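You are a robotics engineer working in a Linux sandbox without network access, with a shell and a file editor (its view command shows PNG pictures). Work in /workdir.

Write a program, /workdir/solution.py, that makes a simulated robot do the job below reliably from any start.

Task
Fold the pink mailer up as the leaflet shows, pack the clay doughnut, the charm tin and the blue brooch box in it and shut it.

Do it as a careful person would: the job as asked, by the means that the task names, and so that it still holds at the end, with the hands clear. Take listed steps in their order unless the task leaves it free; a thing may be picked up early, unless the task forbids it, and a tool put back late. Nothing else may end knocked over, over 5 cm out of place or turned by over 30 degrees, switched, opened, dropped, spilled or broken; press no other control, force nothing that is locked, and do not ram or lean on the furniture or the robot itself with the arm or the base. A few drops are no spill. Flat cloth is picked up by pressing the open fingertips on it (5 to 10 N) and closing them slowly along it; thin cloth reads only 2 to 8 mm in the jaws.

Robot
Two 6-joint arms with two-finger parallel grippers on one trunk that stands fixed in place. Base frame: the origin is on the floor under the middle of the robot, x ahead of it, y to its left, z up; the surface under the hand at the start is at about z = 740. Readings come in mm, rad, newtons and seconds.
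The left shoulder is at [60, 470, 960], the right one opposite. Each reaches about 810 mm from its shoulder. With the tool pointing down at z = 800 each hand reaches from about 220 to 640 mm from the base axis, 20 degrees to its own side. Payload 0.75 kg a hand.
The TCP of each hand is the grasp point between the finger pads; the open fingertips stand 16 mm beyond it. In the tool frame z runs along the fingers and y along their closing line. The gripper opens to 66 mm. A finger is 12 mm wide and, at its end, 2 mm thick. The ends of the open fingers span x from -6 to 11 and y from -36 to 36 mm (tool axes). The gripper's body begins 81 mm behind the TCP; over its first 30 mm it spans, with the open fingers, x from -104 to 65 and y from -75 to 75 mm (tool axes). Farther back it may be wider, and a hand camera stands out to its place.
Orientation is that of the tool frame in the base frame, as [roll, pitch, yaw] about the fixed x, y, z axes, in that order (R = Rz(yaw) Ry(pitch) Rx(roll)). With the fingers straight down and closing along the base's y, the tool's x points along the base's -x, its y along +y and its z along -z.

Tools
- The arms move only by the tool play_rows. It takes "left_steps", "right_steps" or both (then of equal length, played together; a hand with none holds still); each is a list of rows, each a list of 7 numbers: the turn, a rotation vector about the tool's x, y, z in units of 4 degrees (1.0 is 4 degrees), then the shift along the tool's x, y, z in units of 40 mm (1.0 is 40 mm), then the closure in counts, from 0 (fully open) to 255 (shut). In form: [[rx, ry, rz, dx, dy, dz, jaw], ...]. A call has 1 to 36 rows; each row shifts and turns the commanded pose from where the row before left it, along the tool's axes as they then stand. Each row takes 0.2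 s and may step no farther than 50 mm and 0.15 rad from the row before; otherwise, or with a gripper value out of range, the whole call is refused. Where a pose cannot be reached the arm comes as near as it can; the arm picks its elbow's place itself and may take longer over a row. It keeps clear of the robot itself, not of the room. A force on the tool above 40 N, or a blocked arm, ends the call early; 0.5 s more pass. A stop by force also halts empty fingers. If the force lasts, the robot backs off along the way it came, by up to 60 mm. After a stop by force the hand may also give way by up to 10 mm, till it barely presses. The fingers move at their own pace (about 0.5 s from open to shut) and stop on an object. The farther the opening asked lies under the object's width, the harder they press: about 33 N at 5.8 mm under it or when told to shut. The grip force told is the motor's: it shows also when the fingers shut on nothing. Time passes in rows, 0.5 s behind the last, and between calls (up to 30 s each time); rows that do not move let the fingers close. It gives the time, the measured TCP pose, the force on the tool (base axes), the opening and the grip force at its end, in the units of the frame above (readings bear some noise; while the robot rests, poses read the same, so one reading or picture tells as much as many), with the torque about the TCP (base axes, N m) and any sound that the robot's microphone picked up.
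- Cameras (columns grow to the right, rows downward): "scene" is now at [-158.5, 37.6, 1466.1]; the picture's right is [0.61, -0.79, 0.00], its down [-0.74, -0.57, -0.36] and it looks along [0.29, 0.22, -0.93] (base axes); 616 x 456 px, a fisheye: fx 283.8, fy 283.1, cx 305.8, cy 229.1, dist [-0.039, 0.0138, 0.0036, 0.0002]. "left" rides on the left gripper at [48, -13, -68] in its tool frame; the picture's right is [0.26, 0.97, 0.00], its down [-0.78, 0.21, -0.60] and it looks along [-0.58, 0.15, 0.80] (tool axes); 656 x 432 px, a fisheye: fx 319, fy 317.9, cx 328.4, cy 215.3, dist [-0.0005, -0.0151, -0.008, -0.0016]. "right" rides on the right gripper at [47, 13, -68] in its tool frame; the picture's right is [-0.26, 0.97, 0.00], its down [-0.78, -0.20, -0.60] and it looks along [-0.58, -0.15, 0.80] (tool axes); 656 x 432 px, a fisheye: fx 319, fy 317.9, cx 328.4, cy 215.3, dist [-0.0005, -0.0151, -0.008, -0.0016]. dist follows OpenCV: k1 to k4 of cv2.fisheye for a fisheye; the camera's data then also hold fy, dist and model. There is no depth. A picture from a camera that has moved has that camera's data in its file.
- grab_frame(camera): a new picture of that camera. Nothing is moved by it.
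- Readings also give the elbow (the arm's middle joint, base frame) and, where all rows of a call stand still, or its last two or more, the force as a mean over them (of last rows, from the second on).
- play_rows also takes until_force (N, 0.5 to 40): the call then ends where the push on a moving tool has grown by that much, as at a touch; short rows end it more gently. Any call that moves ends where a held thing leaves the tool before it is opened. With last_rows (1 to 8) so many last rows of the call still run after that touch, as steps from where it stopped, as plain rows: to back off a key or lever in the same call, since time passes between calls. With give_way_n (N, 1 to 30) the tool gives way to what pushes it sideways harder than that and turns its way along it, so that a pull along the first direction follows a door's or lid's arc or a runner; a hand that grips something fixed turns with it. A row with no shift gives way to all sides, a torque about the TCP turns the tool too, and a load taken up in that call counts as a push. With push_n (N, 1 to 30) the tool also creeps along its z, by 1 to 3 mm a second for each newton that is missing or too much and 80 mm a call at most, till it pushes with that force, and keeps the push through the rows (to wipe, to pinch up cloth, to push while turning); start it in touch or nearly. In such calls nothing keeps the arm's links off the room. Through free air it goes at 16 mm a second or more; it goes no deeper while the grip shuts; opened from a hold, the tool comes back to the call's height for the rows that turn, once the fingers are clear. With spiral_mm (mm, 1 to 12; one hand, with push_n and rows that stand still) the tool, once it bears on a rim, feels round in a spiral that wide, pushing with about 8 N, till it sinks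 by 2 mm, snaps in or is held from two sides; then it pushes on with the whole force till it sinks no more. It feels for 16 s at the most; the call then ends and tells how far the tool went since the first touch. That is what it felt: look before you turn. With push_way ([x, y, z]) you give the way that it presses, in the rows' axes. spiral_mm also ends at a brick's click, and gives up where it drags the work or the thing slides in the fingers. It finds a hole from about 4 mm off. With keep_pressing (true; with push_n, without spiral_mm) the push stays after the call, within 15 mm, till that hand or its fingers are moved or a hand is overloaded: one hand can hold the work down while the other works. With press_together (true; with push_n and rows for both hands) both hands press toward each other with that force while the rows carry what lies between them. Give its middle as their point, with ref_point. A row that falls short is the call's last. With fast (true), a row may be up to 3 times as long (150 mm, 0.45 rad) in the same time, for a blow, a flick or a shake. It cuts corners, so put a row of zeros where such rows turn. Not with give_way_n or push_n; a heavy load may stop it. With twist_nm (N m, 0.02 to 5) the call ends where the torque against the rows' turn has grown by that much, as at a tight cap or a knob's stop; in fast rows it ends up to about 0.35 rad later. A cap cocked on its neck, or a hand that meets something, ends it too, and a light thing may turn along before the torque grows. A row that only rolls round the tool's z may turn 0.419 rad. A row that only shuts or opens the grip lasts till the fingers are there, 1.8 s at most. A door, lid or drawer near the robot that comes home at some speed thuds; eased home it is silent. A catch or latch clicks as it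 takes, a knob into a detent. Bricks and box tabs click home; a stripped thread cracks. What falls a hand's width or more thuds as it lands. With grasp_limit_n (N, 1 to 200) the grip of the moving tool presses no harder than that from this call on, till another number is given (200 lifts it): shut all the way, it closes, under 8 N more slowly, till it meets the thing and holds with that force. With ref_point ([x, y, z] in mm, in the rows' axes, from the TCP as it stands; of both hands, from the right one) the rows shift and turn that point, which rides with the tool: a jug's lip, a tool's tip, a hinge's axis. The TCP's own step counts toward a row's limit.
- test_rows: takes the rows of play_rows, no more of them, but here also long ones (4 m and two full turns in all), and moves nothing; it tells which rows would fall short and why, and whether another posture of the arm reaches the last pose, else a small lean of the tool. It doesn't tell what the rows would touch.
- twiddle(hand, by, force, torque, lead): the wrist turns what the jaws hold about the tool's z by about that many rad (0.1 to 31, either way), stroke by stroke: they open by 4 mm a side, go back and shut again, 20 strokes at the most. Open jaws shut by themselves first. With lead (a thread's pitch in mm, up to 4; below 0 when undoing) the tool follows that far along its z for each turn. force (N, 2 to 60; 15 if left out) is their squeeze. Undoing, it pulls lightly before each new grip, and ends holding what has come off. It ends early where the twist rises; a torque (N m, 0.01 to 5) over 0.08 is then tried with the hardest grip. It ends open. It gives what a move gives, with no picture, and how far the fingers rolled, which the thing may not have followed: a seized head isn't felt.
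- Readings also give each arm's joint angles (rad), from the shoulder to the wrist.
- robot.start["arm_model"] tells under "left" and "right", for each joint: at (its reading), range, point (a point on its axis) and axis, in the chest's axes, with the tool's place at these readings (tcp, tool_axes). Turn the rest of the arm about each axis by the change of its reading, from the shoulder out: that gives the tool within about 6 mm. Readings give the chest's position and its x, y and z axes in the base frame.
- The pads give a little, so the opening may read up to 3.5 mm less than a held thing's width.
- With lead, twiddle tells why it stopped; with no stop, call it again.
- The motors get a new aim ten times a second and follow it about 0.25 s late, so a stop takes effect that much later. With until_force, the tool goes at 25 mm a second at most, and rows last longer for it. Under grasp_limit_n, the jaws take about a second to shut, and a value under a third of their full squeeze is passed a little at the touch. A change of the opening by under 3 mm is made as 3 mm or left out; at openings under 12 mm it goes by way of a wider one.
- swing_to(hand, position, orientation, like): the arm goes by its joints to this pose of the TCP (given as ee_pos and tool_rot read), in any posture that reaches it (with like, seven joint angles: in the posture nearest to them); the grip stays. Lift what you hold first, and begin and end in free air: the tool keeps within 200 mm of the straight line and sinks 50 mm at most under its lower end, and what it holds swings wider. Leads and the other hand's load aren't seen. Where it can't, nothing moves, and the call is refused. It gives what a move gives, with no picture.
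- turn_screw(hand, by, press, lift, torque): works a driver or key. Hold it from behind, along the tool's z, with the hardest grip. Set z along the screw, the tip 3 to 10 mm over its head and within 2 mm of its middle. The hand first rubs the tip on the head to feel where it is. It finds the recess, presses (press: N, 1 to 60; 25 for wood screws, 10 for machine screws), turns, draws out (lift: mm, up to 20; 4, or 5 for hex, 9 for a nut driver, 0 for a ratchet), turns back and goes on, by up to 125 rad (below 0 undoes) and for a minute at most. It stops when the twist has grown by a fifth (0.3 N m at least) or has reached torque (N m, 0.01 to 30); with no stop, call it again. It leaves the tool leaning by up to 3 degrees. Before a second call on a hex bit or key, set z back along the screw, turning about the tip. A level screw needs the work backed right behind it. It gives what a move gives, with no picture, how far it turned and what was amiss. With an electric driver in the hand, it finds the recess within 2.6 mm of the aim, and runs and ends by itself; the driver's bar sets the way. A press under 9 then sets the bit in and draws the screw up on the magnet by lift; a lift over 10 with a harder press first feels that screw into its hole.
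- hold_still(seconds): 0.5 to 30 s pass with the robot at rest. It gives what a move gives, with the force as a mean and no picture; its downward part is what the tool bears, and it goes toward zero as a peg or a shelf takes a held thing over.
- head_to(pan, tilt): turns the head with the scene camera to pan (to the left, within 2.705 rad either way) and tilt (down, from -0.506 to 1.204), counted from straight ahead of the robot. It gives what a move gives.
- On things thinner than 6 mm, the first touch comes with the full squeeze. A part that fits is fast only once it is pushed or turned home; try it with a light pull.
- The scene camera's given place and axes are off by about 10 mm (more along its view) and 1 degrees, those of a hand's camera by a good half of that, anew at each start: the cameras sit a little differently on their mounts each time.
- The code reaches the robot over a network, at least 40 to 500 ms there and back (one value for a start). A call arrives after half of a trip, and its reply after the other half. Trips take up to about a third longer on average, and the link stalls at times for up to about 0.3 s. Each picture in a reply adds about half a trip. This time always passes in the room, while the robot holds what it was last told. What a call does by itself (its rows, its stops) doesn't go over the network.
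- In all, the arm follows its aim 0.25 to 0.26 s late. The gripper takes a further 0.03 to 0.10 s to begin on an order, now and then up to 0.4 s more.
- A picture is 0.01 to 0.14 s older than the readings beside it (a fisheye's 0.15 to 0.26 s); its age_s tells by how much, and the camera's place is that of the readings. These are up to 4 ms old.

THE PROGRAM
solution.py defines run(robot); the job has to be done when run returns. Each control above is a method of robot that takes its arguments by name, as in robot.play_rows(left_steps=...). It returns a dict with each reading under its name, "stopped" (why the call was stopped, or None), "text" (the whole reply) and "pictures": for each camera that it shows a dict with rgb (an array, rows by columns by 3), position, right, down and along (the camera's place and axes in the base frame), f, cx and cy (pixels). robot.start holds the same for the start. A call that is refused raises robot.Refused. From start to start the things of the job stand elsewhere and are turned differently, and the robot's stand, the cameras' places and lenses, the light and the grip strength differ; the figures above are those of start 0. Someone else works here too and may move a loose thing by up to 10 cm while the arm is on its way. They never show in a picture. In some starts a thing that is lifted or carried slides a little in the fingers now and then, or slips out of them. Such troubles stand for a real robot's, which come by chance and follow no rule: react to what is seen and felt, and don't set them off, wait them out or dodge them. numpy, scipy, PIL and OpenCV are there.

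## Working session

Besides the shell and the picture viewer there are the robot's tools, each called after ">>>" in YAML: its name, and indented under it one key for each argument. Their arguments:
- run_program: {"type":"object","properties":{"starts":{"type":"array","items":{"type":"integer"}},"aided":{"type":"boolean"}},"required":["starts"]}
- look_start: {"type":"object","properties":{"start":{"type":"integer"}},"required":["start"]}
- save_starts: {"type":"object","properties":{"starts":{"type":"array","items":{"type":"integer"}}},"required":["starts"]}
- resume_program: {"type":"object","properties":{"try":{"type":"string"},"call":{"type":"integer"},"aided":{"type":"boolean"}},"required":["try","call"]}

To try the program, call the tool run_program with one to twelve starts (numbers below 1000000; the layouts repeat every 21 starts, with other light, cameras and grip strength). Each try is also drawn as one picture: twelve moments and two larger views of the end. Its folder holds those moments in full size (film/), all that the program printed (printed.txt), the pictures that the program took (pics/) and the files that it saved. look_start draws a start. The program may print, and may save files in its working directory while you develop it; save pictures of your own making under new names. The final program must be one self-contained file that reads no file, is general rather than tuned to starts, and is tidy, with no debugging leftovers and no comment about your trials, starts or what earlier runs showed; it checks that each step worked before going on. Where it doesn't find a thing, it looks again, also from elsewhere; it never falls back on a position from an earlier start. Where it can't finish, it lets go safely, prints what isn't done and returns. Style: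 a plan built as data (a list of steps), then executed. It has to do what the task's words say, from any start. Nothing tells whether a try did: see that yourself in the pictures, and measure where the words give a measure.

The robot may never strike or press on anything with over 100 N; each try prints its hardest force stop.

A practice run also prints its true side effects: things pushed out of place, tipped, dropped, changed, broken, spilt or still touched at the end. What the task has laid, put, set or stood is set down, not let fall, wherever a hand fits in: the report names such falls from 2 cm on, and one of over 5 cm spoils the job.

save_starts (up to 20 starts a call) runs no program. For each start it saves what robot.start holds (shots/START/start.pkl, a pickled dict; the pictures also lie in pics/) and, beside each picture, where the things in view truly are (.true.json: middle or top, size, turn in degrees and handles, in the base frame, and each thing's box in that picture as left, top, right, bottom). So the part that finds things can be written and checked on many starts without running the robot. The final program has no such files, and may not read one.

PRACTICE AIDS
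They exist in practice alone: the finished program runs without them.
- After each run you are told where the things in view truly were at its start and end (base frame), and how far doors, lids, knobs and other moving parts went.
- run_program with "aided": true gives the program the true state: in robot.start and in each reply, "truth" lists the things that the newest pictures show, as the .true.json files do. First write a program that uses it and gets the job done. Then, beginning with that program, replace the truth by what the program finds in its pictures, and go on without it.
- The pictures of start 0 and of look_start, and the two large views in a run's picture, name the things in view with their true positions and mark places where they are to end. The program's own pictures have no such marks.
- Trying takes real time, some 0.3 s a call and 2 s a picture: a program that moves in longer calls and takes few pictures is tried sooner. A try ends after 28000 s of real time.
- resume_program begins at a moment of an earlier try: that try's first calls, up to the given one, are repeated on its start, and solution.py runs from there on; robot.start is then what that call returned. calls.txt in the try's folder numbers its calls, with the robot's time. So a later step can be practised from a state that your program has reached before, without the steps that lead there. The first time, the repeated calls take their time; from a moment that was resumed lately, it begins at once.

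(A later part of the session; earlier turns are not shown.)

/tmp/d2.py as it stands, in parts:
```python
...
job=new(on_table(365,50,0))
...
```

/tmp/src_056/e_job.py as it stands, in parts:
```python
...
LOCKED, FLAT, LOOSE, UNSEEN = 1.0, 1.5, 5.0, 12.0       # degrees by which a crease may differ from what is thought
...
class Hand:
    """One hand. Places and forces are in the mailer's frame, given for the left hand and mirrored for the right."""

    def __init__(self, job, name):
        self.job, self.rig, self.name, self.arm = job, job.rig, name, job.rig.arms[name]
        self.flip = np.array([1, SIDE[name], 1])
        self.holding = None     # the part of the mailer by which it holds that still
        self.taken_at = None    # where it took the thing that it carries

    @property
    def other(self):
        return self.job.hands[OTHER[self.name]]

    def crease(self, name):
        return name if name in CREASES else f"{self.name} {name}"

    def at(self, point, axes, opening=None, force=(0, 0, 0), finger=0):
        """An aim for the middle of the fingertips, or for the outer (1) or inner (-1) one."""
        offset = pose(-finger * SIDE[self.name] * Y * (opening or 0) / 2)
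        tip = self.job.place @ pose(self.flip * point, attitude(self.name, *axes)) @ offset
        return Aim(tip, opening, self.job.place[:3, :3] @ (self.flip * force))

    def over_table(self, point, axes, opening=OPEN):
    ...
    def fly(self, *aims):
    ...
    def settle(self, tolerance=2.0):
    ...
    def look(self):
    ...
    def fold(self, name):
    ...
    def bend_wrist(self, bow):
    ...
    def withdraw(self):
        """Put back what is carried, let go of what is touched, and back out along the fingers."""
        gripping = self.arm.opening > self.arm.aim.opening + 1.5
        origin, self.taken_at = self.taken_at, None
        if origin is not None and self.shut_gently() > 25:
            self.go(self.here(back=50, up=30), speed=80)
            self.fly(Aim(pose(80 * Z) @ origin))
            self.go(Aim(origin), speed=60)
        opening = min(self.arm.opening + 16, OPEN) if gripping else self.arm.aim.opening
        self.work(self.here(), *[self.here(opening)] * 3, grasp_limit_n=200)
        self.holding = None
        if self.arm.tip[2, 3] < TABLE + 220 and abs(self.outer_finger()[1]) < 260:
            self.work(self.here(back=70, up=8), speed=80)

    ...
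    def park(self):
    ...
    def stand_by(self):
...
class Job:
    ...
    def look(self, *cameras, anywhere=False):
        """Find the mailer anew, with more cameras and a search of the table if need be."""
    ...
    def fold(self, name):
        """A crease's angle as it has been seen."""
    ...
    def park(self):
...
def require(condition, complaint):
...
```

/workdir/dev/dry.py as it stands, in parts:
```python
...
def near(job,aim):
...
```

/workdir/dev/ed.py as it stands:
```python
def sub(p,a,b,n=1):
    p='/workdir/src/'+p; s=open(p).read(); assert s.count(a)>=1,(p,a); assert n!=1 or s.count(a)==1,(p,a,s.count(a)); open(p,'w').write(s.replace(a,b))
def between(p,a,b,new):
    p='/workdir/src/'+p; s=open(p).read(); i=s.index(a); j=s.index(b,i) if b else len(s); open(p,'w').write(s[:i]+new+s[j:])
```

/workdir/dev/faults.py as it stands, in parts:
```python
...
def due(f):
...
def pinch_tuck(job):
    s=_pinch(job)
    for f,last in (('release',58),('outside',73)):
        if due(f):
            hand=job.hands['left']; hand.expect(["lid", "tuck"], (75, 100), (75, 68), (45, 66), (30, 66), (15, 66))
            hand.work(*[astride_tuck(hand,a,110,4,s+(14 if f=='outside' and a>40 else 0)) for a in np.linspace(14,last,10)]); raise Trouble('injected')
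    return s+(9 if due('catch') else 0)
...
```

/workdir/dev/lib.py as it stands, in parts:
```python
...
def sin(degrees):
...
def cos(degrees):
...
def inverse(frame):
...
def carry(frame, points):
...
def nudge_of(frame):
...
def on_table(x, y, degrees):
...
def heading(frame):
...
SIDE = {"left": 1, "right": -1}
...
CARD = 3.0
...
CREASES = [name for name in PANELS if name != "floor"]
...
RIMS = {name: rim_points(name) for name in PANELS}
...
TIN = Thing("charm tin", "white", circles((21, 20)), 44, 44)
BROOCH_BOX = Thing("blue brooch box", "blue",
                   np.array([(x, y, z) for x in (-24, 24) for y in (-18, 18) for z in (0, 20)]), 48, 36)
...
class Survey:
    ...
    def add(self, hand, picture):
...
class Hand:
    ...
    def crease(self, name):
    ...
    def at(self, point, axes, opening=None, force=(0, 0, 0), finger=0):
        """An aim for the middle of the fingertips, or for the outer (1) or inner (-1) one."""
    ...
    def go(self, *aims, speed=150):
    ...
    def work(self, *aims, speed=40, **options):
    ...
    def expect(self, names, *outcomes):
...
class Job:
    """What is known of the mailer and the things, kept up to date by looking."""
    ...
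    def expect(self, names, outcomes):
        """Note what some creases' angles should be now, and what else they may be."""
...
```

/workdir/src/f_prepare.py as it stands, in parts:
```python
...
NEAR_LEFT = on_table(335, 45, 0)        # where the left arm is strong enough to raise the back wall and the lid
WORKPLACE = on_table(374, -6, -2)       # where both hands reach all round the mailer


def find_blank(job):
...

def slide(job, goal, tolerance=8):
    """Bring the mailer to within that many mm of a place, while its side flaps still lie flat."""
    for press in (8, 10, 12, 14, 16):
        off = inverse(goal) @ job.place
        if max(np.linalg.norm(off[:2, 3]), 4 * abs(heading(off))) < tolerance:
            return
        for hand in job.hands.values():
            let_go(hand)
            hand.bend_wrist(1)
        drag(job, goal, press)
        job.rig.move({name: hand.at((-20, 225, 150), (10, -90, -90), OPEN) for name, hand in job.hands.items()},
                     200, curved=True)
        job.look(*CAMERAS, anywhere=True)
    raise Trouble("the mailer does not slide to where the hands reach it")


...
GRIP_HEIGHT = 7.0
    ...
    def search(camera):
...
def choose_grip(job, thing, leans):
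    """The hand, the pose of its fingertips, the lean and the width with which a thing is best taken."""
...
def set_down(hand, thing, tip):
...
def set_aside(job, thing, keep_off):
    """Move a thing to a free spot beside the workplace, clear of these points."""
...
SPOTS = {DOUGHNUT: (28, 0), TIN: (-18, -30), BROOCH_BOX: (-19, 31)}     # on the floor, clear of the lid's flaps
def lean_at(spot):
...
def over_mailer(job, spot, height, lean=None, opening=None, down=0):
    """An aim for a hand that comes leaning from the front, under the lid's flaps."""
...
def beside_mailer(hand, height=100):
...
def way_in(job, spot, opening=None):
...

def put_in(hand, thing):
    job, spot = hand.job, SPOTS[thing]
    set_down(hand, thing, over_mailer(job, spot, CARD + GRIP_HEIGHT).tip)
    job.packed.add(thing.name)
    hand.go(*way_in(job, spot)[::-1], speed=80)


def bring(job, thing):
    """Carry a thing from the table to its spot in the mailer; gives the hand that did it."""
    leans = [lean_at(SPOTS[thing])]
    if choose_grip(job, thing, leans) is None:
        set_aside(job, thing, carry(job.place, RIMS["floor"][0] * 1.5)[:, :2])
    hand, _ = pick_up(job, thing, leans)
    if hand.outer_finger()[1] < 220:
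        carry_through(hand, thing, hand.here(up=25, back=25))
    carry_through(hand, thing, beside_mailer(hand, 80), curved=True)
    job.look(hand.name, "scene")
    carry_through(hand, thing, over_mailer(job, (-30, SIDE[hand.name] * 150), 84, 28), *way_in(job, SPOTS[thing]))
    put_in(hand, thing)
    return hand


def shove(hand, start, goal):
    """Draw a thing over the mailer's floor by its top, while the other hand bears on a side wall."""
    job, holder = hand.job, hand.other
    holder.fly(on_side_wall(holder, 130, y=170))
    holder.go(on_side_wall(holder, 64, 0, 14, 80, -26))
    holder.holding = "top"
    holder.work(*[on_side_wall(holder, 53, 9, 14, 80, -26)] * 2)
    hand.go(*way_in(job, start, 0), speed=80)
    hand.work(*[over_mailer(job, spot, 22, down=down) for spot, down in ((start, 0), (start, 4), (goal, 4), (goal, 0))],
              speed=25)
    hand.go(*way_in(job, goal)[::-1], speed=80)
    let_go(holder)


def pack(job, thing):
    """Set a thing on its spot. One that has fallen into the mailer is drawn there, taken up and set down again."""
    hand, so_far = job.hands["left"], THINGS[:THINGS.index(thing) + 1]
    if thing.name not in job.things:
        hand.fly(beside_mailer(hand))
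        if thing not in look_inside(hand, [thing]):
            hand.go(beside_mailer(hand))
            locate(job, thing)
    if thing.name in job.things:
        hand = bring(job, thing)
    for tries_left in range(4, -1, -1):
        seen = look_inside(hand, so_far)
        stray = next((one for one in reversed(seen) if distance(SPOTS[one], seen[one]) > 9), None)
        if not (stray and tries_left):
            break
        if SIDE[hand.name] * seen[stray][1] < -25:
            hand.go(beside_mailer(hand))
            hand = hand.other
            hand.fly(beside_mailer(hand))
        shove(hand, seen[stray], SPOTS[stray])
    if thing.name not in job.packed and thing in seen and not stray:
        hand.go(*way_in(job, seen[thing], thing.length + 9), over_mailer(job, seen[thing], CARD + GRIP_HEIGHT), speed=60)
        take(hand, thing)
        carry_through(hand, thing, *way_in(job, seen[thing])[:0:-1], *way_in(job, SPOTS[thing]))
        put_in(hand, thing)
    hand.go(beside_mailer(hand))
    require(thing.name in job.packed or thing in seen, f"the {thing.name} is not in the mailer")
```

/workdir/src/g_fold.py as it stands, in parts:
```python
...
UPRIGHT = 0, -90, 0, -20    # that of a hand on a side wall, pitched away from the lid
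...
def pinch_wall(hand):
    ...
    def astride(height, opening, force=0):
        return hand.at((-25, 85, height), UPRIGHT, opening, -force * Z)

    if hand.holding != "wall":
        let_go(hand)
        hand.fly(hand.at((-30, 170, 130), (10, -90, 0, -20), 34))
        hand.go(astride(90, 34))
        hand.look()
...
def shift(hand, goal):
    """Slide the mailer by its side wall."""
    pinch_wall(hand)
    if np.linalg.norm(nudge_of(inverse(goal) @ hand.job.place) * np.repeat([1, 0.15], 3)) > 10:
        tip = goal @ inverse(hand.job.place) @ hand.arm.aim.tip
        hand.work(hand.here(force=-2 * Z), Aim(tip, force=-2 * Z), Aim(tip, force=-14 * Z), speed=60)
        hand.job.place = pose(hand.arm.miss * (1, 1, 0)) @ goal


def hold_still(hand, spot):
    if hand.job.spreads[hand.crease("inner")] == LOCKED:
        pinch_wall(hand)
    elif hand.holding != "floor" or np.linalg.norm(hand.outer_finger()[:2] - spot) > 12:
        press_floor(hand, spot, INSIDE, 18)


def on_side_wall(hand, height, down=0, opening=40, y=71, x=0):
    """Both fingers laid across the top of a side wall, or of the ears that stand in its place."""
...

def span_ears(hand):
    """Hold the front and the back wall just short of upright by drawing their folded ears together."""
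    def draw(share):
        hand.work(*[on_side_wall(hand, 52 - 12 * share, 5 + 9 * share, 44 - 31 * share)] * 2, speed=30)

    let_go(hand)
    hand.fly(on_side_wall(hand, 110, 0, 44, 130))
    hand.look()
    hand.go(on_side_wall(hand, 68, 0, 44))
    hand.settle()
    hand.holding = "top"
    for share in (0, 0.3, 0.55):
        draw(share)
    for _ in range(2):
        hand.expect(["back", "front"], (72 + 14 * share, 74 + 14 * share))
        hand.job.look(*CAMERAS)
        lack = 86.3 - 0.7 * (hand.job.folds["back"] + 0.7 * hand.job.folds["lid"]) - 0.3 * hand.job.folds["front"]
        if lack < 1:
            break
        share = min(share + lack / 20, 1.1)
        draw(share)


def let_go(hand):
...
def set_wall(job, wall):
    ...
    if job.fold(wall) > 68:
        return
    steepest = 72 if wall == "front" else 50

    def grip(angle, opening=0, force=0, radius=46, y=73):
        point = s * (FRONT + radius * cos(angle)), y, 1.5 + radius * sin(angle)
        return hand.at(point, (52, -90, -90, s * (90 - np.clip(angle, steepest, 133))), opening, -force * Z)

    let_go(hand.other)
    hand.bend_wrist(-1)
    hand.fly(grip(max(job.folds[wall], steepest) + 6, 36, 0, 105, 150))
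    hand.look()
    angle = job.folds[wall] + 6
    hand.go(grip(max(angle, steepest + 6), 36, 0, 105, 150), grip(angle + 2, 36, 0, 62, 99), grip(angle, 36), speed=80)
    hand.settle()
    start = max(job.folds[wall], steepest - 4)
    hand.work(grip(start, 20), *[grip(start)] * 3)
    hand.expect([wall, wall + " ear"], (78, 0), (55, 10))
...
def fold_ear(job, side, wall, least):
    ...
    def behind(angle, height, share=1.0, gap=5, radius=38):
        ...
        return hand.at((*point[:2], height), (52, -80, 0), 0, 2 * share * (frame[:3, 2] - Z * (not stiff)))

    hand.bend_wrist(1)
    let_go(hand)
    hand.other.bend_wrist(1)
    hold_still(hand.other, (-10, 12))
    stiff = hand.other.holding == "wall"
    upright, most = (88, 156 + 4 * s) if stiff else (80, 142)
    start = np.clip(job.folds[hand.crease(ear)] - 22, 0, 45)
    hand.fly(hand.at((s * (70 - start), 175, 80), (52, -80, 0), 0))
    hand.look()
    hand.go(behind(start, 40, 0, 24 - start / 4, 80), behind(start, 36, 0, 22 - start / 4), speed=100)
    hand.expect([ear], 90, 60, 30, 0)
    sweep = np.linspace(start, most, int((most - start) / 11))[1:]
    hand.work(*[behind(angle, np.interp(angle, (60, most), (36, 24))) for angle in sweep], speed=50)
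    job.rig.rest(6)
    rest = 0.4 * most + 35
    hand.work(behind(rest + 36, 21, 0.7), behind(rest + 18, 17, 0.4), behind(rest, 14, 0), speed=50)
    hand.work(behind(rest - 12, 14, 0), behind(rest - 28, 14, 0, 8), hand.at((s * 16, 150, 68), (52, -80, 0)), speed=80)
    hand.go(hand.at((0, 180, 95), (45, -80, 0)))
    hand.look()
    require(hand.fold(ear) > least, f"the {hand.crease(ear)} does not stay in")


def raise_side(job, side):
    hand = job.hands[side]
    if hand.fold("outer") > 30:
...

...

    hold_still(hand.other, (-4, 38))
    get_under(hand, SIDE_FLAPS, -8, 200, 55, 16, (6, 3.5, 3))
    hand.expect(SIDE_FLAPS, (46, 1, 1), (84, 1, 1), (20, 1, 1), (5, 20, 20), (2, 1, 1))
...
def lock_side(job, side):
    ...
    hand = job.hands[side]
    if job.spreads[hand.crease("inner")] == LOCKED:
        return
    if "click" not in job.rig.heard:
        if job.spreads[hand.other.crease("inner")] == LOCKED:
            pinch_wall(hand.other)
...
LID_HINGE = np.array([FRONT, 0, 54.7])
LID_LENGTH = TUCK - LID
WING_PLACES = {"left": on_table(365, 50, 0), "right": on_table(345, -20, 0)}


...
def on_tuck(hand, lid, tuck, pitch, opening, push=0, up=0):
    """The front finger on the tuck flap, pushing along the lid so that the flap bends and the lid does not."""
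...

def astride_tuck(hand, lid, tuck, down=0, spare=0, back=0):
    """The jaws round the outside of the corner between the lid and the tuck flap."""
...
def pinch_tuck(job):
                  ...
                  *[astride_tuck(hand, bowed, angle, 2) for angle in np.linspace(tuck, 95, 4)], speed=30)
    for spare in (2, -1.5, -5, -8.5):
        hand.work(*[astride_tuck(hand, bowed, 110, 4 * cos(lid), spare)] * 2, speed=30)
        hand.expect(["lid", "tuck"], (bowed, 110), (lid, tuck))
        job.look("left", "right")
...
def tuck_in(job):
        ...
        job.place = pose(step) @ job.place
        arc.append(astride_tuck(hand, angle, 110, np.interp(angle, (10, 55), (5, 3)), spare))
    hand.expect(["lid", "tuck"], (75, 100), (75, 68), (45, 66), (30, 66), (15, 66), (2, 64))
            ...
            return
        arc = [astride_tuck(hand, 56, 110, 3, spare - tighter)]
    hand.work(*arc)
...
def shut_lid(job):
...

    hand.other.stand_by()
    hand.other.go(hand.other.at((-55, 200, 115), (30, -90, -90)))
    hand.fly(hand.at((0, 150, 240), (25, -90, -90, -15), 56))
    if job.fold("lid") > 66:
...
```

View /tmp/a.png

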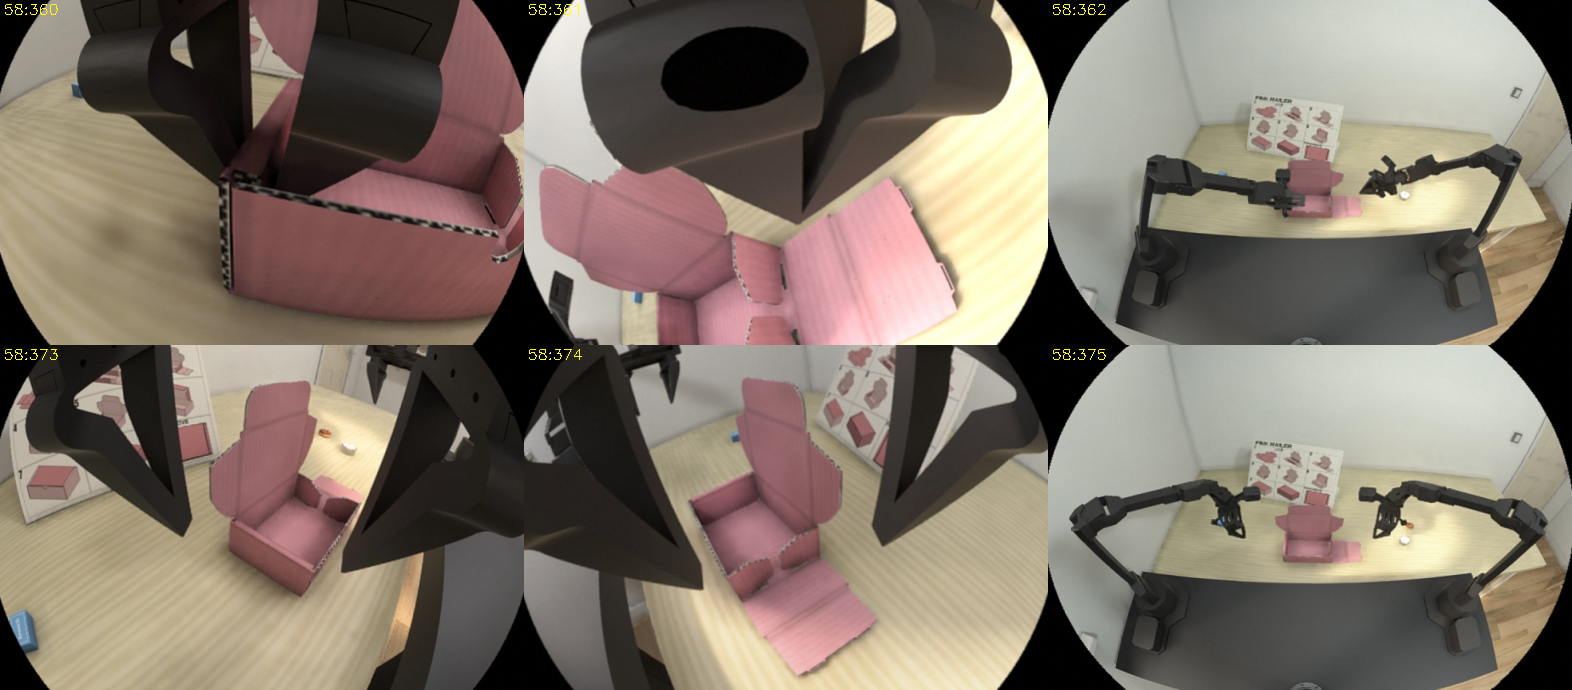

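```bash
cd /workdir && python3 - <<'P'
import sys; sys.path.insert(0,'dev')
from ed import *
sub('g_fold.py','''    start = np.clip(job.folds[hand.crease(ear)] - 22, 0, 45)
''','''    before, rest = job.folds[hand.crease(ear)], 0.4 * most + 35
    start = np.clip(before - 22, 0, 45)
''')
sub('g_fold.py','hand.expect([ear], 90, 60, 30, 0)','hand.expect([ear], *np.linspace(rest, before, 4))')
sub('g_fold.py','''    rest = 0.4 * most + 35
    hand.work(behind(rest + 36''','''    hand.work(behind(rest + 36''')
sub('g_fold.py','hand.go(hand.at((0, 180, 95), (45, -80, 0)))','hand.go(hand.at((min(s * 30, 0), 175, 90), (45, -80, 0)))')
P
./l.sh 056_start60 524 564 'lid|tuck|back'; python3 dev/pics.py /tmp/a.png 3 0.8 056_start60:553,554,560,561,530,531
```

```text
524 pinch_tuck:9 L56,1,185 m0,1,0 F[-9 6 -1] w55.5 M[369,50,741]a2 back=90 lid=1 tuck=58 
525 pinch_tuck:11 L33,1,145 m-2,0,-4 F[3 -3 2] w46.2 M[369,50,741]a2 back=91 lid=8 tuck=100 
526 pinch_tuck:20 L31,1,146 m-1,1,0 F[8 -6 2] w37.6 M[369,50,741]a2 back=91 lid=8 tuck=108 
LOOK 527 pinch_tuck:22 lr 741/867~0.9 err [-0.8 -0. 0. ] 
529 pinch_tuck:20 L32,0,143 m0,0,-2 F[2 0 3] w34.0 M[369,50,741]a2 back=91 lid=7 tuck=116 stopped in row 2 (left hand): the held thing left the tool; the commanded pose is now the measured one 
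530 send:7 M[369,50,741]a2 back=91 lid=7 tuck=116 
531 send:7 M[369,50,741]a2 back=91 lid=7 tuck=116 
LOOK 532 pinch_tuck:22 lr 709/837~0.9 err [-1.1 0.1 0.2] 
STOP inject release 
534 pinch_tuck:5 L-30,1,94 m-1,1,-1 F[1 -2 3] w34.8 M[367,51,741]a2 back=92 lid=56 tuck=113 
TROUBLE 534 pinch_tuck:5 injected | M[367,51,741]a2 back=92 lid=56 tuck=113 
535 withdraw:9 L-30,1,94 m-2,1,-1 F[1 -1 2] w34.6 M[367,50,741]a2 back=92 lid=56 tuck=112 
536 withdraw:12 L-47,16,143 m8,-7,-20 F[0 1 0] w33.4 M[355,60,741]a4 back=91 lid=33 tuck=72 stopped in row 4 (left hand): the held thing left the tool; the commanded pose is now the measured one 
537 send:7 M[355,60,741]a4 back=91 lid=29 tuck=68 
538 send:7 M[355,60,741]a4 back=91 lid=29 tuck=68 
539 withdraw:12 L-54,23,163 m1,-1,0 F[4 -6 -3] w33.6 M[355,60,741]a4 back=91 lid=29 tuck=68 
540 recover:5 L-55,23,163 m-1,-1,0 F[4 -8 -1] w33.6 M[355,60,741]a4 back=91 lid=29 tuck=68 
541 withdraw:9 R-54,-203,111 m-2,-1,-4 F[0 -1 1] w65.7 M[355,60,741]a4 back=91 lid=29 tuck=68 
542 withdraw:12 R-51,-237,184 m0,0,0 F[1 2 -4] w65.7 M[355,60,741]a4 back=91 lid=29 tuck=68 
543 recover:5 R-52,-237,184 m0,0,1 F[2 2 -2] w65.7 M[355,60,741]a4 back=91 lid=29 tuck=68 
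544 send:7 M[355,60,741]a4 back=91 lid=29 tuck=68 
545 send:7 M[355,60,741]a4 back=91 lid=29 tuck=68 
547 review:8 L-29,225,190 m0,-1,0 F[-4 3 0] w65.5 R-44,-194,190 m1,1,0 F[-4 -4 0] w65.7 M[355,60,741]a4 lid=29 tuck=68 
LOOK 548 review:10 lrs 1350/1547~0.9 err [-1.6 -2.6 -0.4] 
551 stand_by:2 R-30,-215,140 m0,0,0 F[0 1 3] w65.7 M[355,60,741]a4 lid=29 tuck=68 
552 shut_lid:11 R-55,-200,114 m0,0,-1 F[1 0 2] w65.7 M[355,60,741]a4 lid=29 tuck=68 
553 shut_lid:12 L0,150,240 m0,0,0 F[1 1 -3] w55.6 M[355,60,741]a4 lid=29 tuck=68 
554 pinch_tuck:3 L22,-0,189 m0,0,1 F[-7 5 -2] w55.6 M[355,60,741]a4 back=91 lid=29 tuck=68 
LOOK 555 pinch_tuck:4 lr 790/873~0.9 err [-0.9 0.3 -0.2] 
557 pinch_tuck:15 L2,0,152 m0,0,1 F[8 -7 -2] w52.6 M[355,60,741]a4 back=91 lid=29 tuck=68 
558 pinch_tuck:17 L-14,-1,125 m-3,-1,0 F[5 -6 0] w40.9 M[361,59,741]a4 back=91 lid=41 tuck=80 
559 pinch_tuck:20 L-13,0,120 m-4,0,-2 F[5 -7 0] w38.2 M[368,60,741]a3 back=91 lid=44 tuck=81 
LOOK 560 pinch_tuck:22 lr 748/821~0.9 err [-1.3 0.8 0.1] 
TROUBLE 561 pinch_tuck:23 the fingers have slipped off the tuck flap | M[368,60,741]a3 back=91 lid=44 tuck=81 
562 withdraw:9 L-24,-1,123 m-3,-1,1 F[3 -5 -1] w37.9 M[368,60,741]a3 back=91 lid=43 tuck=81 
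563 withdraw:12 L-24,27,195 m0,-1,1 F[0 0 -4] w37.9 M[367,62,741]a3 lid=29 tuck=68 
564 recover:5 L-24,28,195 m0,0,0 F[5 -5 -1] w37.9 M[367,62,741]a3 lid=29 tuck=68 
```

View /tmp/a.png

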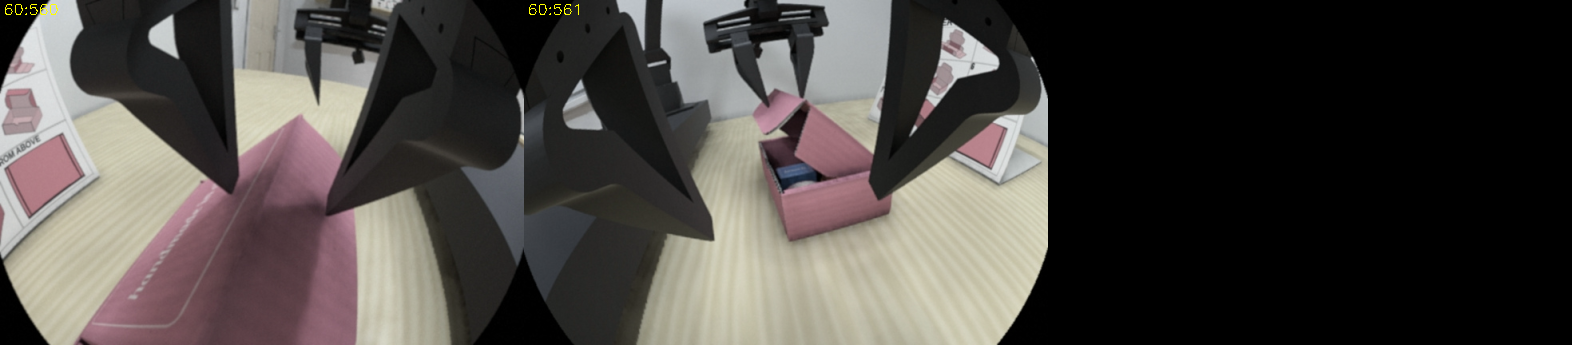

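```bash
cd /workdir && grep -E "set_wall:(18|19|21)|turn_wing:(18|20)|turn_tuck:(17|19)" runs/056_start53/log.txt runs/056_start63/log.txt | cut -c1-130 | head -14; cat dev/d2.py dev/d3.py; sed -n 1,60p dev/dry.py
```

```text
runs/056_start53/log.txt:234 t379 set_wall:19 L[-71.2  71.4  46.7] m[ 2.5 -1.7  2.5] F[ 0  0 -3] w2.7 M[372, -9, 742]a-2t1 front=6
runs/056_start53/log.txt:246 t409 set_wall:19 L[88.8 72.6 36.3] m[ 0.4 -0.4  1.8] F[-8  4  4] w2.4 M[370, -9, 742]a-2 back=48 lid=
runs/056_start53/log.txt:418 t754 turn_wing:18 R[  57.5 -101.3  125.6] m[ 1.  -0.3 -0.4] F[-3 -4  1] w2.0 M[347, -26, 742]a-1 fron
runs/056_start53/log.txt:419 t759 turn_wing:20 R[ 35.7 -69.6 125.9] m[ 0.9 -2.7 -0.1] F[ -4 -10   1] w2.0 M[346, -26, 741]a-1 fron
runs/056_start53/log.txt:449 t821 turn_wing:18 L[ 56.  100.8 124.6] m[-0.5 -0.2 -1.4] F[-1  1  1] w2.0 M[367, 45, 741]a0 front=90 
runs/056_start53/log.txt:450 t827 turn_wing:20 L[ 36.4  69.5 125.9] m[ 1.7  2.6 -0.1] F[-4  8  0] w2.0 M[366, 46, 742]a0 front=90 
runs/056_start53/log.txt:474 t888 turn_tuck:19 M[369, 46, 748]a1t6 front=90 back=90 lid=8 tuck=100 Lw=94 Lo=90 Lt=93 Li=87 Rw=94 R
runs/056_start63/log.txt:223 t402 set_wall:19 L[-72.2  71.5  46. ] m[ 1.5 -1.5  1.8] F[-1  0 -4] w2.3 M[370, -11, 742]a-1 front=69
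runs/056_start63/log.txt:235 t434 set_wall:19 L[88.  71.4 36.7] m[-0.5 -1.6  2.2] F[-9  4  5] w2.2 M[369, -11, 742]a0 back=48 lid=
runs/056_start63/log.txt:403 t788 turn_wing:18 R[ 55.9 -99.7 127.2] m[-0.2  1.3  1.2] F[-5 -3  2] w2.0 M[344, -20, 741]a0 front=89
runs/056_start63/log.txt:404 t793 turn_wing:20 R[ 37.3 -68.5 127.6] m[ 2.5 -1.7  1.6] F[-4 -9  0] w2.0 M[343, -20, 742]a0 front=89
runs/056_start63/log.txt:431 t857 turn_wing:18 L[ 55.7 101.3 125.3] m[-0.8  0.3 -0.7] F[-6  3  3] w2.0 M[362, 44, 741]a0 front=90 
runs/056_start63/log.txt:432 t862 turn_wing:20 L[ 36.   69.5 125.6] m[ 1.2  2.6 -0.4] F[-4  6  1] w2.0 M[362, 44, 741]a0 front=90 
runs/056_start63/log.txt:458 t930 turn_tuck:19 M[364, 43, 747]a1t6 front=90 back=90 lid=8 tuck=99 Lw=94 Lo=90 Lt=93 Li=86 Rw=91 Rt
import sys; sys.argv+=['-p']; sys.path[:0]=['/workdir/dev','/workdir']
import dry,lib; from dry import *; from tl import start,truth
Rig.move=move; Rig.swing=swing; Rig.settle=Rig.rest=Rig.picture=lambda *a,**k:None; lib.require=lambda *a:None; dry.STEP=[26]
def look(s,*a,**k):
    s.outcomes.clear()
    if s.folds['tuck']==108: s.folds['tuck']=110
Job.look=look
def new(pl):
    job=Job(type('R',(),{'start':start(13),'n':0,'state':lambda:''})); JOB[:]=[job]; dry.job=job; job.place=pl; job.park(); return job
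for x,y,a,lid,tuck in ((358,50,0,0,58),(336,69,4,43,75),(314,83,-19,53,75),(328,52,0,16,75),(400,50,0,16,75)):
    job=new(on_table(x,y,a))
    for h in job.hands.values(): h.fly(h.over_table((330,job.place[1,3]*SIDE[h.name]+210,190),(15,-90,-70)))
    job.folds=dict.fromkeys(CREASES,90.); job.folds.update(lid=lid,tuck=tuck); print('case',x,y,a,lid); shut_lid(job)
import sys; sys.argv+=['-p']; sys.path[:0]=['/workdir/dev','/workdir']
import dry,lib; from dry import *; from tl import start,truth
Rig.move=lambda s,w,speed=150,free=True,curved=False,**k:move(s,w,speed,True,curved); Rig.swing=swing; Rig.settle=Rig.rest=Rig.picture=lambda *a,**k:None; lib.require=lambda *a:None; dry.STEP=[25]; Job.look=look
for th,xy in ((DOUGHNUT,(-33,-58)),(DOUGHNUT,(34,58)),(TIN,(-32,56)),(TIN,(32,-56)),(BROOCH_BOX,(0,-34))):
    job=Job(type('R',(),{'start':start(13),'n':0,'state':lambda:''})); JOB[:]=[job]; dry.job=job; job.place=on_table(368,50,0); job.park()
    for h in job.hands.values(): h.fly(h.over_table((330,job.place[1,3]*SIDE[h.name]+210,190),(15,-90,-70)))
    job.folds=dict.fromkeys(CREASES,90.); job.folds.update(lid=0,tuck=58); print('case',th.name,xy); Q=[xy,xy,SPOTS[th]]
    def li(hand,t): hand.go(over_mailer(job,(-62,0),92,33)); return {th:np.array(Q.pop(0),float)}
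    lib.look_inside=li; pack(job,th)
"""dry.py x y heading first last [-r]: run the plan without robot, printing tight clearances."""
import sys; sys.path.insert(0,'/workdir/dev')
import lib; from lib import *
from scipy.spatial import ConvexHull
from functools import lru_cache
@lru_cache(None)
def geo(o): return hand_points(o),[np.unique(ConvexHull(p).equations.round(6),axis=0) for p in hand_parts(o)]
NAMES=['rail','block','eye','wrist','tip+','tip-','fin+','fin-']
def sdf(aim,pts):
    p=carry(inverse(aim.tip@pose(-TIP)),pts); return np.array([(p@e[:,:3].T+e[:,3]).max(1).min() for e in geo(round(aim.opening))[1]])
def pts(aim): return carry(aim.tip@pose(-TIP),geo(round(aim.opening))[0])
def apart(a,b): return min(sdf(a,pts(b)).min(),sdf(b,pts(a)).min())
GRID={}
for n,(*_,o) in PANELS.items():
    g=np.stack(np.meshgrid(np.arange(-110,270,5.),np.arange(-200,201,5.)),-1).reshape(-1,2); g=np.r_[g[within(o,g)],RIMS[n][0][:,:2],o]; GRID[n]=np.c_[g,np.full(len(g),1.5)]
def panels(job,aim,folds,lim=4):
    F=panel_frames(folds); out=[]
    for n,g in GRID.items():
        d=sdf(aim,carry(job.place@F[n],g))-1.5
        out+=[f'{short(n)}/{NAMES[k]}:{v:.0f}' for k,v in enumerate(d) if v<lim]
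    return ' '.join(out)
def near(job,aim):
    F=panel_frames(job.folds); out={}
    for n,g in GRID.items():
        d=sdf(aim,carry(job.place@F[n],g[::2]))-1.5; k=d.argmin(); out[short(n)+'/'+NAMES[k][:3]]=d[k]
    return out
LOW=[]
def move(self,ways,speed=150,free=True,curved=False,**o):
    ways={h:[self.arms[h].aim]+(w if isinstance(w,list) else [w]) for h,w in ways.items()}; W={}
    def low(k,v): W[k]=min(W.get(k,1e9),v)
    for i in range(1,max(map(len,ways.values()))):
        legs={}
        for h,w in ways.items():
            a,b=w[min(i,len(w))-1],w[min(i,len(w)-1)]; b.opening=a.opening if b.opening is None else b.opening
            legs[h]=(Arm.curve if curved else Arm.leg)(self.arms[h],a,b)
        n=int(max(max(l/14,a/0.2) for _,l,a in legs.values()))+1
        for t in np.arange(1,n+1)/n:
            for h,l in legs.items():
                a=self.arms[h].aim=l[0](t); self.arms[h].motors=self.arms[h].motors_for(a.tip); self.arms[h].opening=a.opening; low(h[0]+'lee',leeway(h,a.tip,self.arms[h].bow))
                p=pts(a); low(h[0]+'tab',p[geo(round(a.opening))[0][:,2]<-30,2].min()-TABLE)
                if STEP[0]<23: LOW.append(p)
                if free and '-p' in sys.argv and job.hands[h].holding is None:
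                    for k,v in near(job,a).items(): low(h[0]+':'+k,v+4)
            low('hands',apart(*[a.aim for a in self.arms.values()]))
    t={k:round(v-4*(':' in k)) for k,v in W.items() if v<9}
    if t: print(STEP[0],where(),*[f'{k}={v}' for k,v in t.items()])
def swing(self,h,tip,bow=None):
    a=self.arms[h]; a.bow=bow or a.bow; a.aim=Aim(tip,a.aim.opening); a.motors=a.motors_for(tip)
def look(self,*a,**k): self.outcomes.clear()
if __name__=='__main__':
    sys.path.insert(0,'/workdir'); from tl import start
    Rig.move=move; Rig.swing=swing; Rig.settle=Rig.rest=Rig.picture=lambda *a,**k:None; Job.look=look; lib.require=lambda *a:None; lib.look_closely=lambda *a:0; Job.view=lambda *a:type("V",(),{"picture":0,"eye":0}); Thing.search=lambda *a:[]
    job=Job(type('R',(),{'start':start(13),'n':0,'state':lambda:''})); JOB[:]=[job]; job.workplace=job.place=on_table(*map(float,sys.argv[1:4])); job.park(); STEP=[0]
    job.things={DOUGHNUT.name:on_table(420,-400,0),TIN.name:on_table(320,-400,0),BROOCH_BOX.name:on_table(560,355,-97)}
    out=sys.stdout
    for i in range(4,int(sys.argv[5])+1):
        STEP[0]=i; sys.stdout=out if i>=int(sys.argv[4]) else open('/dev/null','w')
        if i==4 or '-r' in sys.argv:
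            job.park()
            for h in job.hands.values(): h.holding=None; h.fly(h.over_table((330,job.place[1,3]*SIDE[h.name]+210,190),(15,-90,-70)))
```

```bash
cd /workdir && grep -n "rest = 0.4\|before, rest" src/g_fold.py && python3 - <<'P'
import sys; sys.path.insert(0,'dev')
from ed import *
between('f_prepare.py','    if thing.name not in job.packed and thing in seen and not stray:','    hand.go(beside_mailer(hand))\n    require(thing.name in job.packed','')
between('f_prepare.py','def put_in(hand, thing):','def bring(job, thing):','')
sub('f_prepare.py','''    leans = [lean_at(SPOTS[thing])]
''','''    spot = SPOTS[thing]
    leans = [lean_at(spot)]
''')
sub('f_prepare.py','''*way_in(job, SPOTS[thing]))
    put_in(hand, thing)
''','''*way_in(job, spot))
    set_down(hand, thing, over_mailer(job, spot, CARD + GRIP_HEIGHT).tip)
    job.packed.add(thing.name)
    hand.go(*way_in(job, spot)[::-1], speed=80)
''')
sub('f_prepare.py','One that has fallen into the mailer is drawn there, taken up and set down again.','One that has slipped and already lies in the mailer is drawn there.')
between('f_prepare.py','    job, holder = hand.job, hand.other\n    holder.fly','    hand.go(*way_in(job, start, 0), speed=80)','''    job = hand.job
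    bear_on_wall(hand.other)
''')
sub('f_prepare.py','    let_go(holder)\n','    let_go(hand.other)\n')
sub('g_fold.py','def span_ears(hand):','''def bear_on_wall(hand):
    """Keep the mailer from sliding without reaching into it."""
    hand.fly(on_side_wall(hand, 130, y=170))
    hand.go(on_side_wall(hand, 66, 0, 14, 83, -38))
    hand.holding = "top"
    hand.work(*[on_side_wall(hand, 54, 8, 14, 83, -38)] * 2)


def span_ears(hand):''')
sub('e_job.py','''        gripping = self.arm.opening > self.arm.aim.opening + 1.5
''','')
sub('e_job.py','if gripping else self.arm.aim.opening','if self.arm.opening > 1.2 else 0')
between('g_fold.py','def astride_tuck(','    for spare in (2, -1.5','''def astride_tuck(hand, lid, down, spare):
    """The jaws round the outside of the corner between the lid and the tuck flap, which is bent to 110 degrees."""
    corner, slope = LID_HINGE + LID_LENGTH * np.array([-sin(lid), 0, cos(lid)]), lid + 55
    point = corner - 19.4 * np.array([cos(slope), 0, sin(slope)])
    return hand.at(point, (np.interp(lid, (10, 50), (32, 20)), -90, -90, 90 - slope), 35.5 + spare, -down * Z)


def watch_lid(hand):
    let_go(hand)
    hand.go(hand.at((-55, 200, 115), (30, -90, -90)))


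def pinch_tuck(job):
    """Pinch the tuck flap past square; gives by how much the jaws then stand wider than reckoned."""
    hand = job.hands["left"]
    hand.go(on_tuck(hand, job.folds["lid"], job.folds["tuck"], job.folds["lid"] - 15, 56, up=40))
    job.look("left", "right")
    lid, tuck = job.folds["lid"] + job.folds["back"] - 90, job.folds["tuck"]
    require(tuck > 35, "the tuck flap has been bent open")
    bowed = min(lid + 7, 60)
    if lid > 10:
        bear_on_wall(hand.other)
    hand.go(on_tuck(hand, lid, tuck, 22, 56, up=12))
    hand.settle(1.5)
    hand.work(on_tuck(hand, lid, tuck, 24, 56, 1), on_tuck(hand, lid + 4, tuck + 8, 28, 56, 3),
              on_tuck(hand, lid + 6, 80, 34, 56, 6), on_tuck(hand, lid + 6, 95, 39, 54, 7),
              on_tuck(hand, lid + 6, 95, 40, 46, 7), speed=30)
''')
sub('g_fold.py','''        hand.work(*[astride_tuck(hand, bowed, 110, 4 * cos(lid), spare)] * 2, speed=30)
''','''        hand.work(*[astride_tuck(hand, bowed, 4 * cos(lid), spare)] * 2, speed=30)
        if hand.other.holding:
            watch_lid(hand.other)
''')
sub('g_fold.py','astride_tuck(hand, angle, 110, ','astride_tuck(hand, angle, ',2)
sub('g_fold.py','astride_tuck(hand, 56, 110, 3','astride_tuck(hand, 56, 3')
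sub('g_fold.py','''    hand.other.go(hand.other.at((-55, 200, 115), (30, -90, -90)))
''','''    watch_lid(hand.other)
''')
import math
h=math.radians(55); print(26*math.sin(h)-1.5*math.cos(h)-1, 54*math.cos(h)+5.5*math.sin(h))
P
sed -i 's/astride_tuck(hand,a,110,4/astride_tuck(hand,a,4/' dev/faults.py
sed -i 's/(336,69,4,43,75),(314,83,-19,53,75),(328,52,0,16,75),(400,50,0,16,75)/(355,60,4,29,68),(360,55,2,44,68),(336,69,4,43,68),(328,52,0,16,68),(385,50,0,16,68)/' dev/d2.py; sed -i 's/Q=\[xy,xy,SPOTS\[th\]\]/Q=[xy,xy,SPOTS[th]]/' dev/d3.py
python3 build.py && python3 dev/d2.py && python3 dev/d3.py && python3 dev/dry.py 374 -6 -2 8 15 -p
```

```text
242:    before, rest = job.folds[hand.crease(ear)], 0.4 * most + 35
19.437588496987217 35.478463806545946
case 358 50 0 0
case 355 60 4 29
case 360 55 2 44
26 bear_on_wall:3 r:Rw/tip=4
case 336 69 4 43
26 bear_on_wall:3 r:Rw/tip=5
case 328 52 0 16
case 385 50 0 16
case clay doughnut (-33, -58)
25 shove:4 rlee=5
25 shove:5 r:front/tip=0
case clay doughnut (34, 58)
25 shove:4 l:lid/eye=1 l:Lw/fin=4 l:Lw/tip=3 l:Lw/rai=2
25 shove:5 l:lid/eye=1 l:Lw/rai=2
case charm tin (-32, 56)
25 shove:4 llee=6
25 shove:5 l:front/tip=1
case charm tin (32, -56)
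25 shove:4 r:Rw/fin=5 r:lid/eye=3 r:tuck/eye=5 r:Rw/tip=4
25 shove:5 r:lid/eye=3 r:Rw/rai=3 r:Rw/tip=4
case blue brooch box (0, -34)
25 shove:5 rlee=-27
25 shove:7 rlee=-24
13 lock_side:17 l:Lt/tip=3 l:Li/tip=3
14 pinch_wall:10 l:front/tip=4
low y -260.0 306.0 x 218.0 557.0 far 569.0
```

```bash
cd /workdir && python3 - <<'P'
import sys; sys.path.insert(0,'dev')
from ed import *
sub('f_prepare.py','''        off = inverse(goal) @ job.place
        if max(np.linalg.norm(off[:2, 3]), 4 * abs(heading(off))) < tolerance:
''','''        if astray(job.place, goal) < tolerance:
''')
sub('f_prepare.py','def slide(job, goal, tolerance=8):','''def astray(place, goal):
    off = inverse(goal) @ place
    return max(np.linalg.norm(off[:2, 3]), 4 * abs(heading(off)))


def slide(job, goal, tolerance=8):''')
sub('f_prepare.py','''WORKPLACE = on_table(374, -6, -2)       # where both hands reach all round the mailer
''','''WORKPLACE = on_table(374, -6, -2)       # where both hands reach all round the mailer
BOX_PLACES = {"left": on_table(365, 50, 0), "right": on_table(345, -20, 0)}     # where that hand reaches all of it
''')
sub('g_fold.py','WING_PLACES = {"left": on_table(365, 50, 0), "right": on_table(345, -20, 0)}\n','')
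sub('g_fold.py','WING_PLACES','BOX_PLACES',4)
sub('g_fold.py','if np.linalg.norm(nudge_of(inverse(goal) @ hand.job.place) * np.repeat([1, 0.15], 3)) > 10:','if astray(hand.job.place, goal) > 11:')
sub('g_fold.py','''def hold_still(hand, spot):
    if hand.job.spreads[hand.crease("inner")] == LOCKED:''','''def keep_near(job, goal):
    """Fetch a mailer that stands far from where it is to be worked on."""
    if astray(job.place, goal) < 32:
        return
    holders = [hand for hand in job.hands.values() if hand.wall_locked]
    if holders:
        holder = max(holders, key=lambda hand: SIDE[hand.name] * (job.place + goal)[1, 3])
        let_go(holder.other)
        holder.other.park()
        shift(holder, goal)
        let_go(holder)
        holder.look()
    elif job.folds["left outer"] < 10:
        slide(job, goal)


def hold_still(hand, spot):
    if hand.wall_locked:''')
sub('g_fold.py','    if job.spreads[hand.crease("inner")] == LOCKED:\n        return\n','    if hand.wall_locked:\n        return\n    keep_near(job, WORKPLACE)\n')
sub('g_fold.py','if job.spreads[hand.other.crease("inner")] == LOCKED:','if hand.other.wall_locked:')
sub('e_job.py','''    def crease(self, name):
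''','''    @property
    def wall_locked(self):
        return self.job.spreads[self.crease("inner")] == LOCKED

    def crease(self, name):
''')
sub('g_fold.py','''    let_go(hand.other)
    hand.bend_wrist(-1)
''','''    keep_near(job, WORKPLACE)
    let_go(hand.other)
    hand.bend_wrist(-1)
''')
sub('g_fold.py','''    hand.bend_wrist(1)
    let_go(hand)
    hand.other.bend_wrist(1)
''','''    keep_near(job, WORKPLACE)
    hand.bend_wrist(1)
    let_go(hand)
    hand.other.bend_wrist(1)
''')
sub('g_fold.py','''    hold_still(hand.other, (-4, 38))
''','''    keep_near(job, WORKPLACE)
    hold_still(hand.other, (-4, 38))
''')
sub('g_fold.py','''    hand.other.stand_by()
    watch_lid(hand.other)
''','''    if job.fold("lid") < 10:
        keep_near(job, BOX_PLACES["left"])
    hand.other.stand_by()
    watch_lid(hand.other)
''')
sub('f_prepare.py','''    if choose_grip(job, thing, leans) is None:
        set_aside(job, thing, carry(job.place, RIMS["floor"][0] * 1.5)[:, :2])
''','''    if choose_grip(job, thing, leans) is None:
        set_aside(job, thing, carry(job.place, RIMS["floor"][0] * 1.5)[:, :2])
    across = job.things[thing.name][1, 3]
    if abs(across) > 200:
        keep_near(job, BOX_PLACES["right" if across < 0 < spot[1] else "left"])
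''')
P
grep -h "^== \(6\|7\|8\|9\|10\|11\|12\|13\|14\|15\|16\|17\|23\|24\|25\|26\) " runs/056_*/log.txt | python3 -c "
import sys,re,collections
D=collections.defaultdict(list)
for l in sys.stdin:
    m=re.search(r'== (\d+).*M\[(-?\d+), (-?\d+), \d+\]a(-?\d+)',l); D[int(m[1])].append([int(v) for v in m.groups()[1:]])
import numpy as np
for k,v in D.items(): print(k,np.min(v,0),np.max(v,0))"
awk '/^def bring/,0' src/f_prepare.py
```

```text
6 [357 -15  -2] [377   0   1]
7 [355 -13  -2] [379   1   2]
8 [357 -13  -2] [380   0   2]
9 [357 -13  -2] [380   0   2]
10 [357 -12  -2] [380   0   2]
11 [357 -14  -2] [380   0   2]
12 [357 -14  -2] [380   0   2]
13 [357 -15  -2] [380  -2   2]
14 [360 -17  -2] [382  -5   3]
15 [360 -17  -2] [382  -5   3]
16 [360 -17  -2] [382  -5   3]
17 [361 -15  -1] [382   2   4]
23 [357  41   0] [380  51   3]
24 [357  41   0] [380  51   3]
25 [357  41   0] [378  51   4]
26 [357  41   0] [378  53   4]
def bring(job, thing):
    """Carry a thing from the table to its spot in the mailer; gives the hand that did it."""
    spot = SPOTS[thing]
    leans = [lean_at(spot)]
    if choose_grip(job, thing, leans) is None:
        set_aside(job, thing, carry(job.place, RIMS["floor"][0] * 1.5)[:, :2])
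    across = job.things[thing.name][1, 3]
    if abs(across) > 200:
        keep_near(job, BOX_PLACES["right" if across < 0 < spot[1] else "left"])
    hand, _ = pick_up(job, thing, leans)
    if hand.outer_finger()[1] < 220:
        carry_through(hand, thing, hand.here(up=25, back=25))
    carry_through(hand, thing, beside_mailer(hand, 80), curved=True)
    job.look(hand.name, "scene")
    carry_through(hand, thing, over_mailer(job, (-30, SIDE[hand.name] * 150), 84, 28), *way_in(job, spot))
    set_down(hand, thing, over_mailer(job, spot, CARD + GRIP_HEIGHT).tip)
    job.packed.add(thing.name)
    hand.go(*way_in(job, spot)[::-1], speed=80)
    return hand


def shove(hand, start, goal):
    """Draw a thing over the mailer's floor by its top, while the other hand bears on a side wall."""
    job = hand.job
    bear_on_wall(hand.other)
    hand.go(*way_in(job, start, 0), speed=80)
    hand.work(*[over_mailer(job, spot, 22, down=down) for spot, down in ((start, 0), (start, 4), (goal, 4), (goal, 0))],
              speed=25)
    hand.go(*way_in(job, goal)[::-1], speed=80)
    let_go(hand.other)


def pack(job, thing):
    """Set a thing on its spot. One that has slipped and already lies in the mailer is drawn there."""
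    hand, so_far = job.hands["left"], THINGS[:THINGS.index(thing) + 1]
    if thing.name not in job.things:
        hand.fly(beside_mailer(hand))
        if thing not in look_inside(hand, [thing]):
            hand.go(beside_mailer(hand))
            locate(job, thing)
    if thing.name in job.things:
        hand = bring(job, thing)
    for tries_left in range(4, -1, -1):
        seen = look_inside(hand, so_far)
        stray = next((one for one in reversed(seen) if distance(SPOTS[one], seen[one]) > 9), None)
        if not (stray and tries_left):
            break
        if SIDE[hand.name] * seen[stray][1] < -25:
            hand.go(beside_mailer(hand))
            hand = hand.other
            hand.fly(beside_mailer(hand))
        shove(hand, seen[stray], SPOTS[stray])
    hand.go(beside_mailer(hand))
    require(thing.name in job.packed or thing in seen, f"the {thing.name} is not in the mailer")
```

```bash
cd /workdir && sed -i "s/(14 if f=='outside'/(21 if f=='outside'/" dev/faults.py && cat >> dev/faults.py <<'P'
_out=carry_out
def carry_out(job,action,*a):
    i=next((i for i,p in enumerate(FULL) if p[1:]==(action,*a)),None)
    if i==23 and due('swap'): SPOTS[TIN],SPOTS[BROOCH_BOX]=SPOTS[BROOCH_BOX],SPOTS[TIN]
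    if due(f'moved{i}'):
        old=job.place; keep_near(job,on_table(old[0,3]+20,old[1,3]+(55 if i<20 else -50),heading(old)+9))
        for h in job.hands.values(): h.stand_by()
        job.place=old
    return _out(job,action,*a)
P
cat > /tmp/f.py <<'P'
FAULTS={3:'moved9',4:'openR',5:'swap',6:'release',7:'outside',8:'moved15 moved26'}
P
cat > /tmp/sw.py <<'P'
SPOTS[TIN],SPOTS[BROOCH_BOX]=SPOTS[BROOCH_BOX],SPOTS[TIN]
P
python3 build.py /tmp/sw.py && python3 dev/dry.py 374 -6 -2 22 26 -p; python3 build.py dev/faults.py /tmp/f.py
```

```text
24 pinch_wall:10 l:front/tip=4 l:tuck/blo=-8
25 pinch_wall:10 l:front/tip=4 l:tuck/blo=-8
low y -312.0 306.0 x 218.0 557.0 far 569.0
```

```bash
cd /workdir && python3 - <<'P'
import sys; sys.path.insert(0,'dev')
from ed import *
sub('g_fold.py','''        return hand.at((-25, 85, height), UPRIGHT, opening, -force * Z)

    if hand.holding != "wall":
        let_go(hand)
        hand.fly(hand.at((-30, 170, 130), (10, -90, 0, -20), 34))
''','''        return hand.at((-25, 85, height), (0, -90, 0, pitch), opening, -force * Z)

    pitch = -20 if hand.job.folds["tuck"] < 25 else -33
    if hand.holding != "wall":
        let_go(hand)
        hand.fly(hand.at((-30, 170, 130), (10, -90, 0, pitch), 34))
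''')
P
python3 build.py /tmp/sw.py && python3 dev/dry.py 374 -6 -2 22 26 -p; python3 build.py dev/faults.py /tmp/f.py; tail -12 dev/faults.py | head -3
```

```text
24 pinch_wall:11 l:front/tip=-6
25 pinch_wall:11 l:front/tip=-6
low y -312.0 306.0 x 218.0 557.0 far 569.0
        for x in a[n:n+3]: x.opening=w
    _play(self,aims,**o)
Rig.play=play
```

```bash
cd /workdir && cat > /tmp/q.py <<'P'
import sys; sys.path[:0]=['/workdir/dev','/workdir']
import dry; from dry import *; from tl import start
job=Job(type('R',(),{'start':start(13)})); job.place=on_table(365,50,0); job.folds=dict.fromkeys(CREASES,90.); job.folds.update(lid=1,tuck=58); h=job.hands['left']
for x,z,p in ((-25,25,-20),(-25,25,-24),(-25,25,-26),(-25,33,-28),(-24,34,-30),(-20,33,-32),(-18,33,-33)):
    W={}
    for zz in (z,50,70,90):
        for k,v in near(job,h.at((x,85,zz),(0,-90,0,p),34)).items(): W[k]=min(W.get(k,99),v)
    print(x,z,p,{k:round(v) for k,v in W.items() if v<14 and k[:2] not in ('Lo','Lt','Li','Lf','Lb')})
P
python3 /tmp/q.py
```

```text
-25 25 -20 {'front/tip': 3, 'lid/blo': 10, 'tuck/blo': -12}
-25 25 -24 {'front/tip': 0, 'tuck/blo': -6}
-25 25 -26 {'front/tip': -1, 'tuck/blo': -2}
-25 33 -28 {'front/tip': 3, 'tuck/blo': -2}
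-24 34 -30 {'front/tip': 3, 'tuck/blo': 1}
-20 33 -32 {'front/tip': 4, 'tuck/blo': 1}
-18 33 -33 {'front/tip': 4, 'tuck/blo': 2}
```

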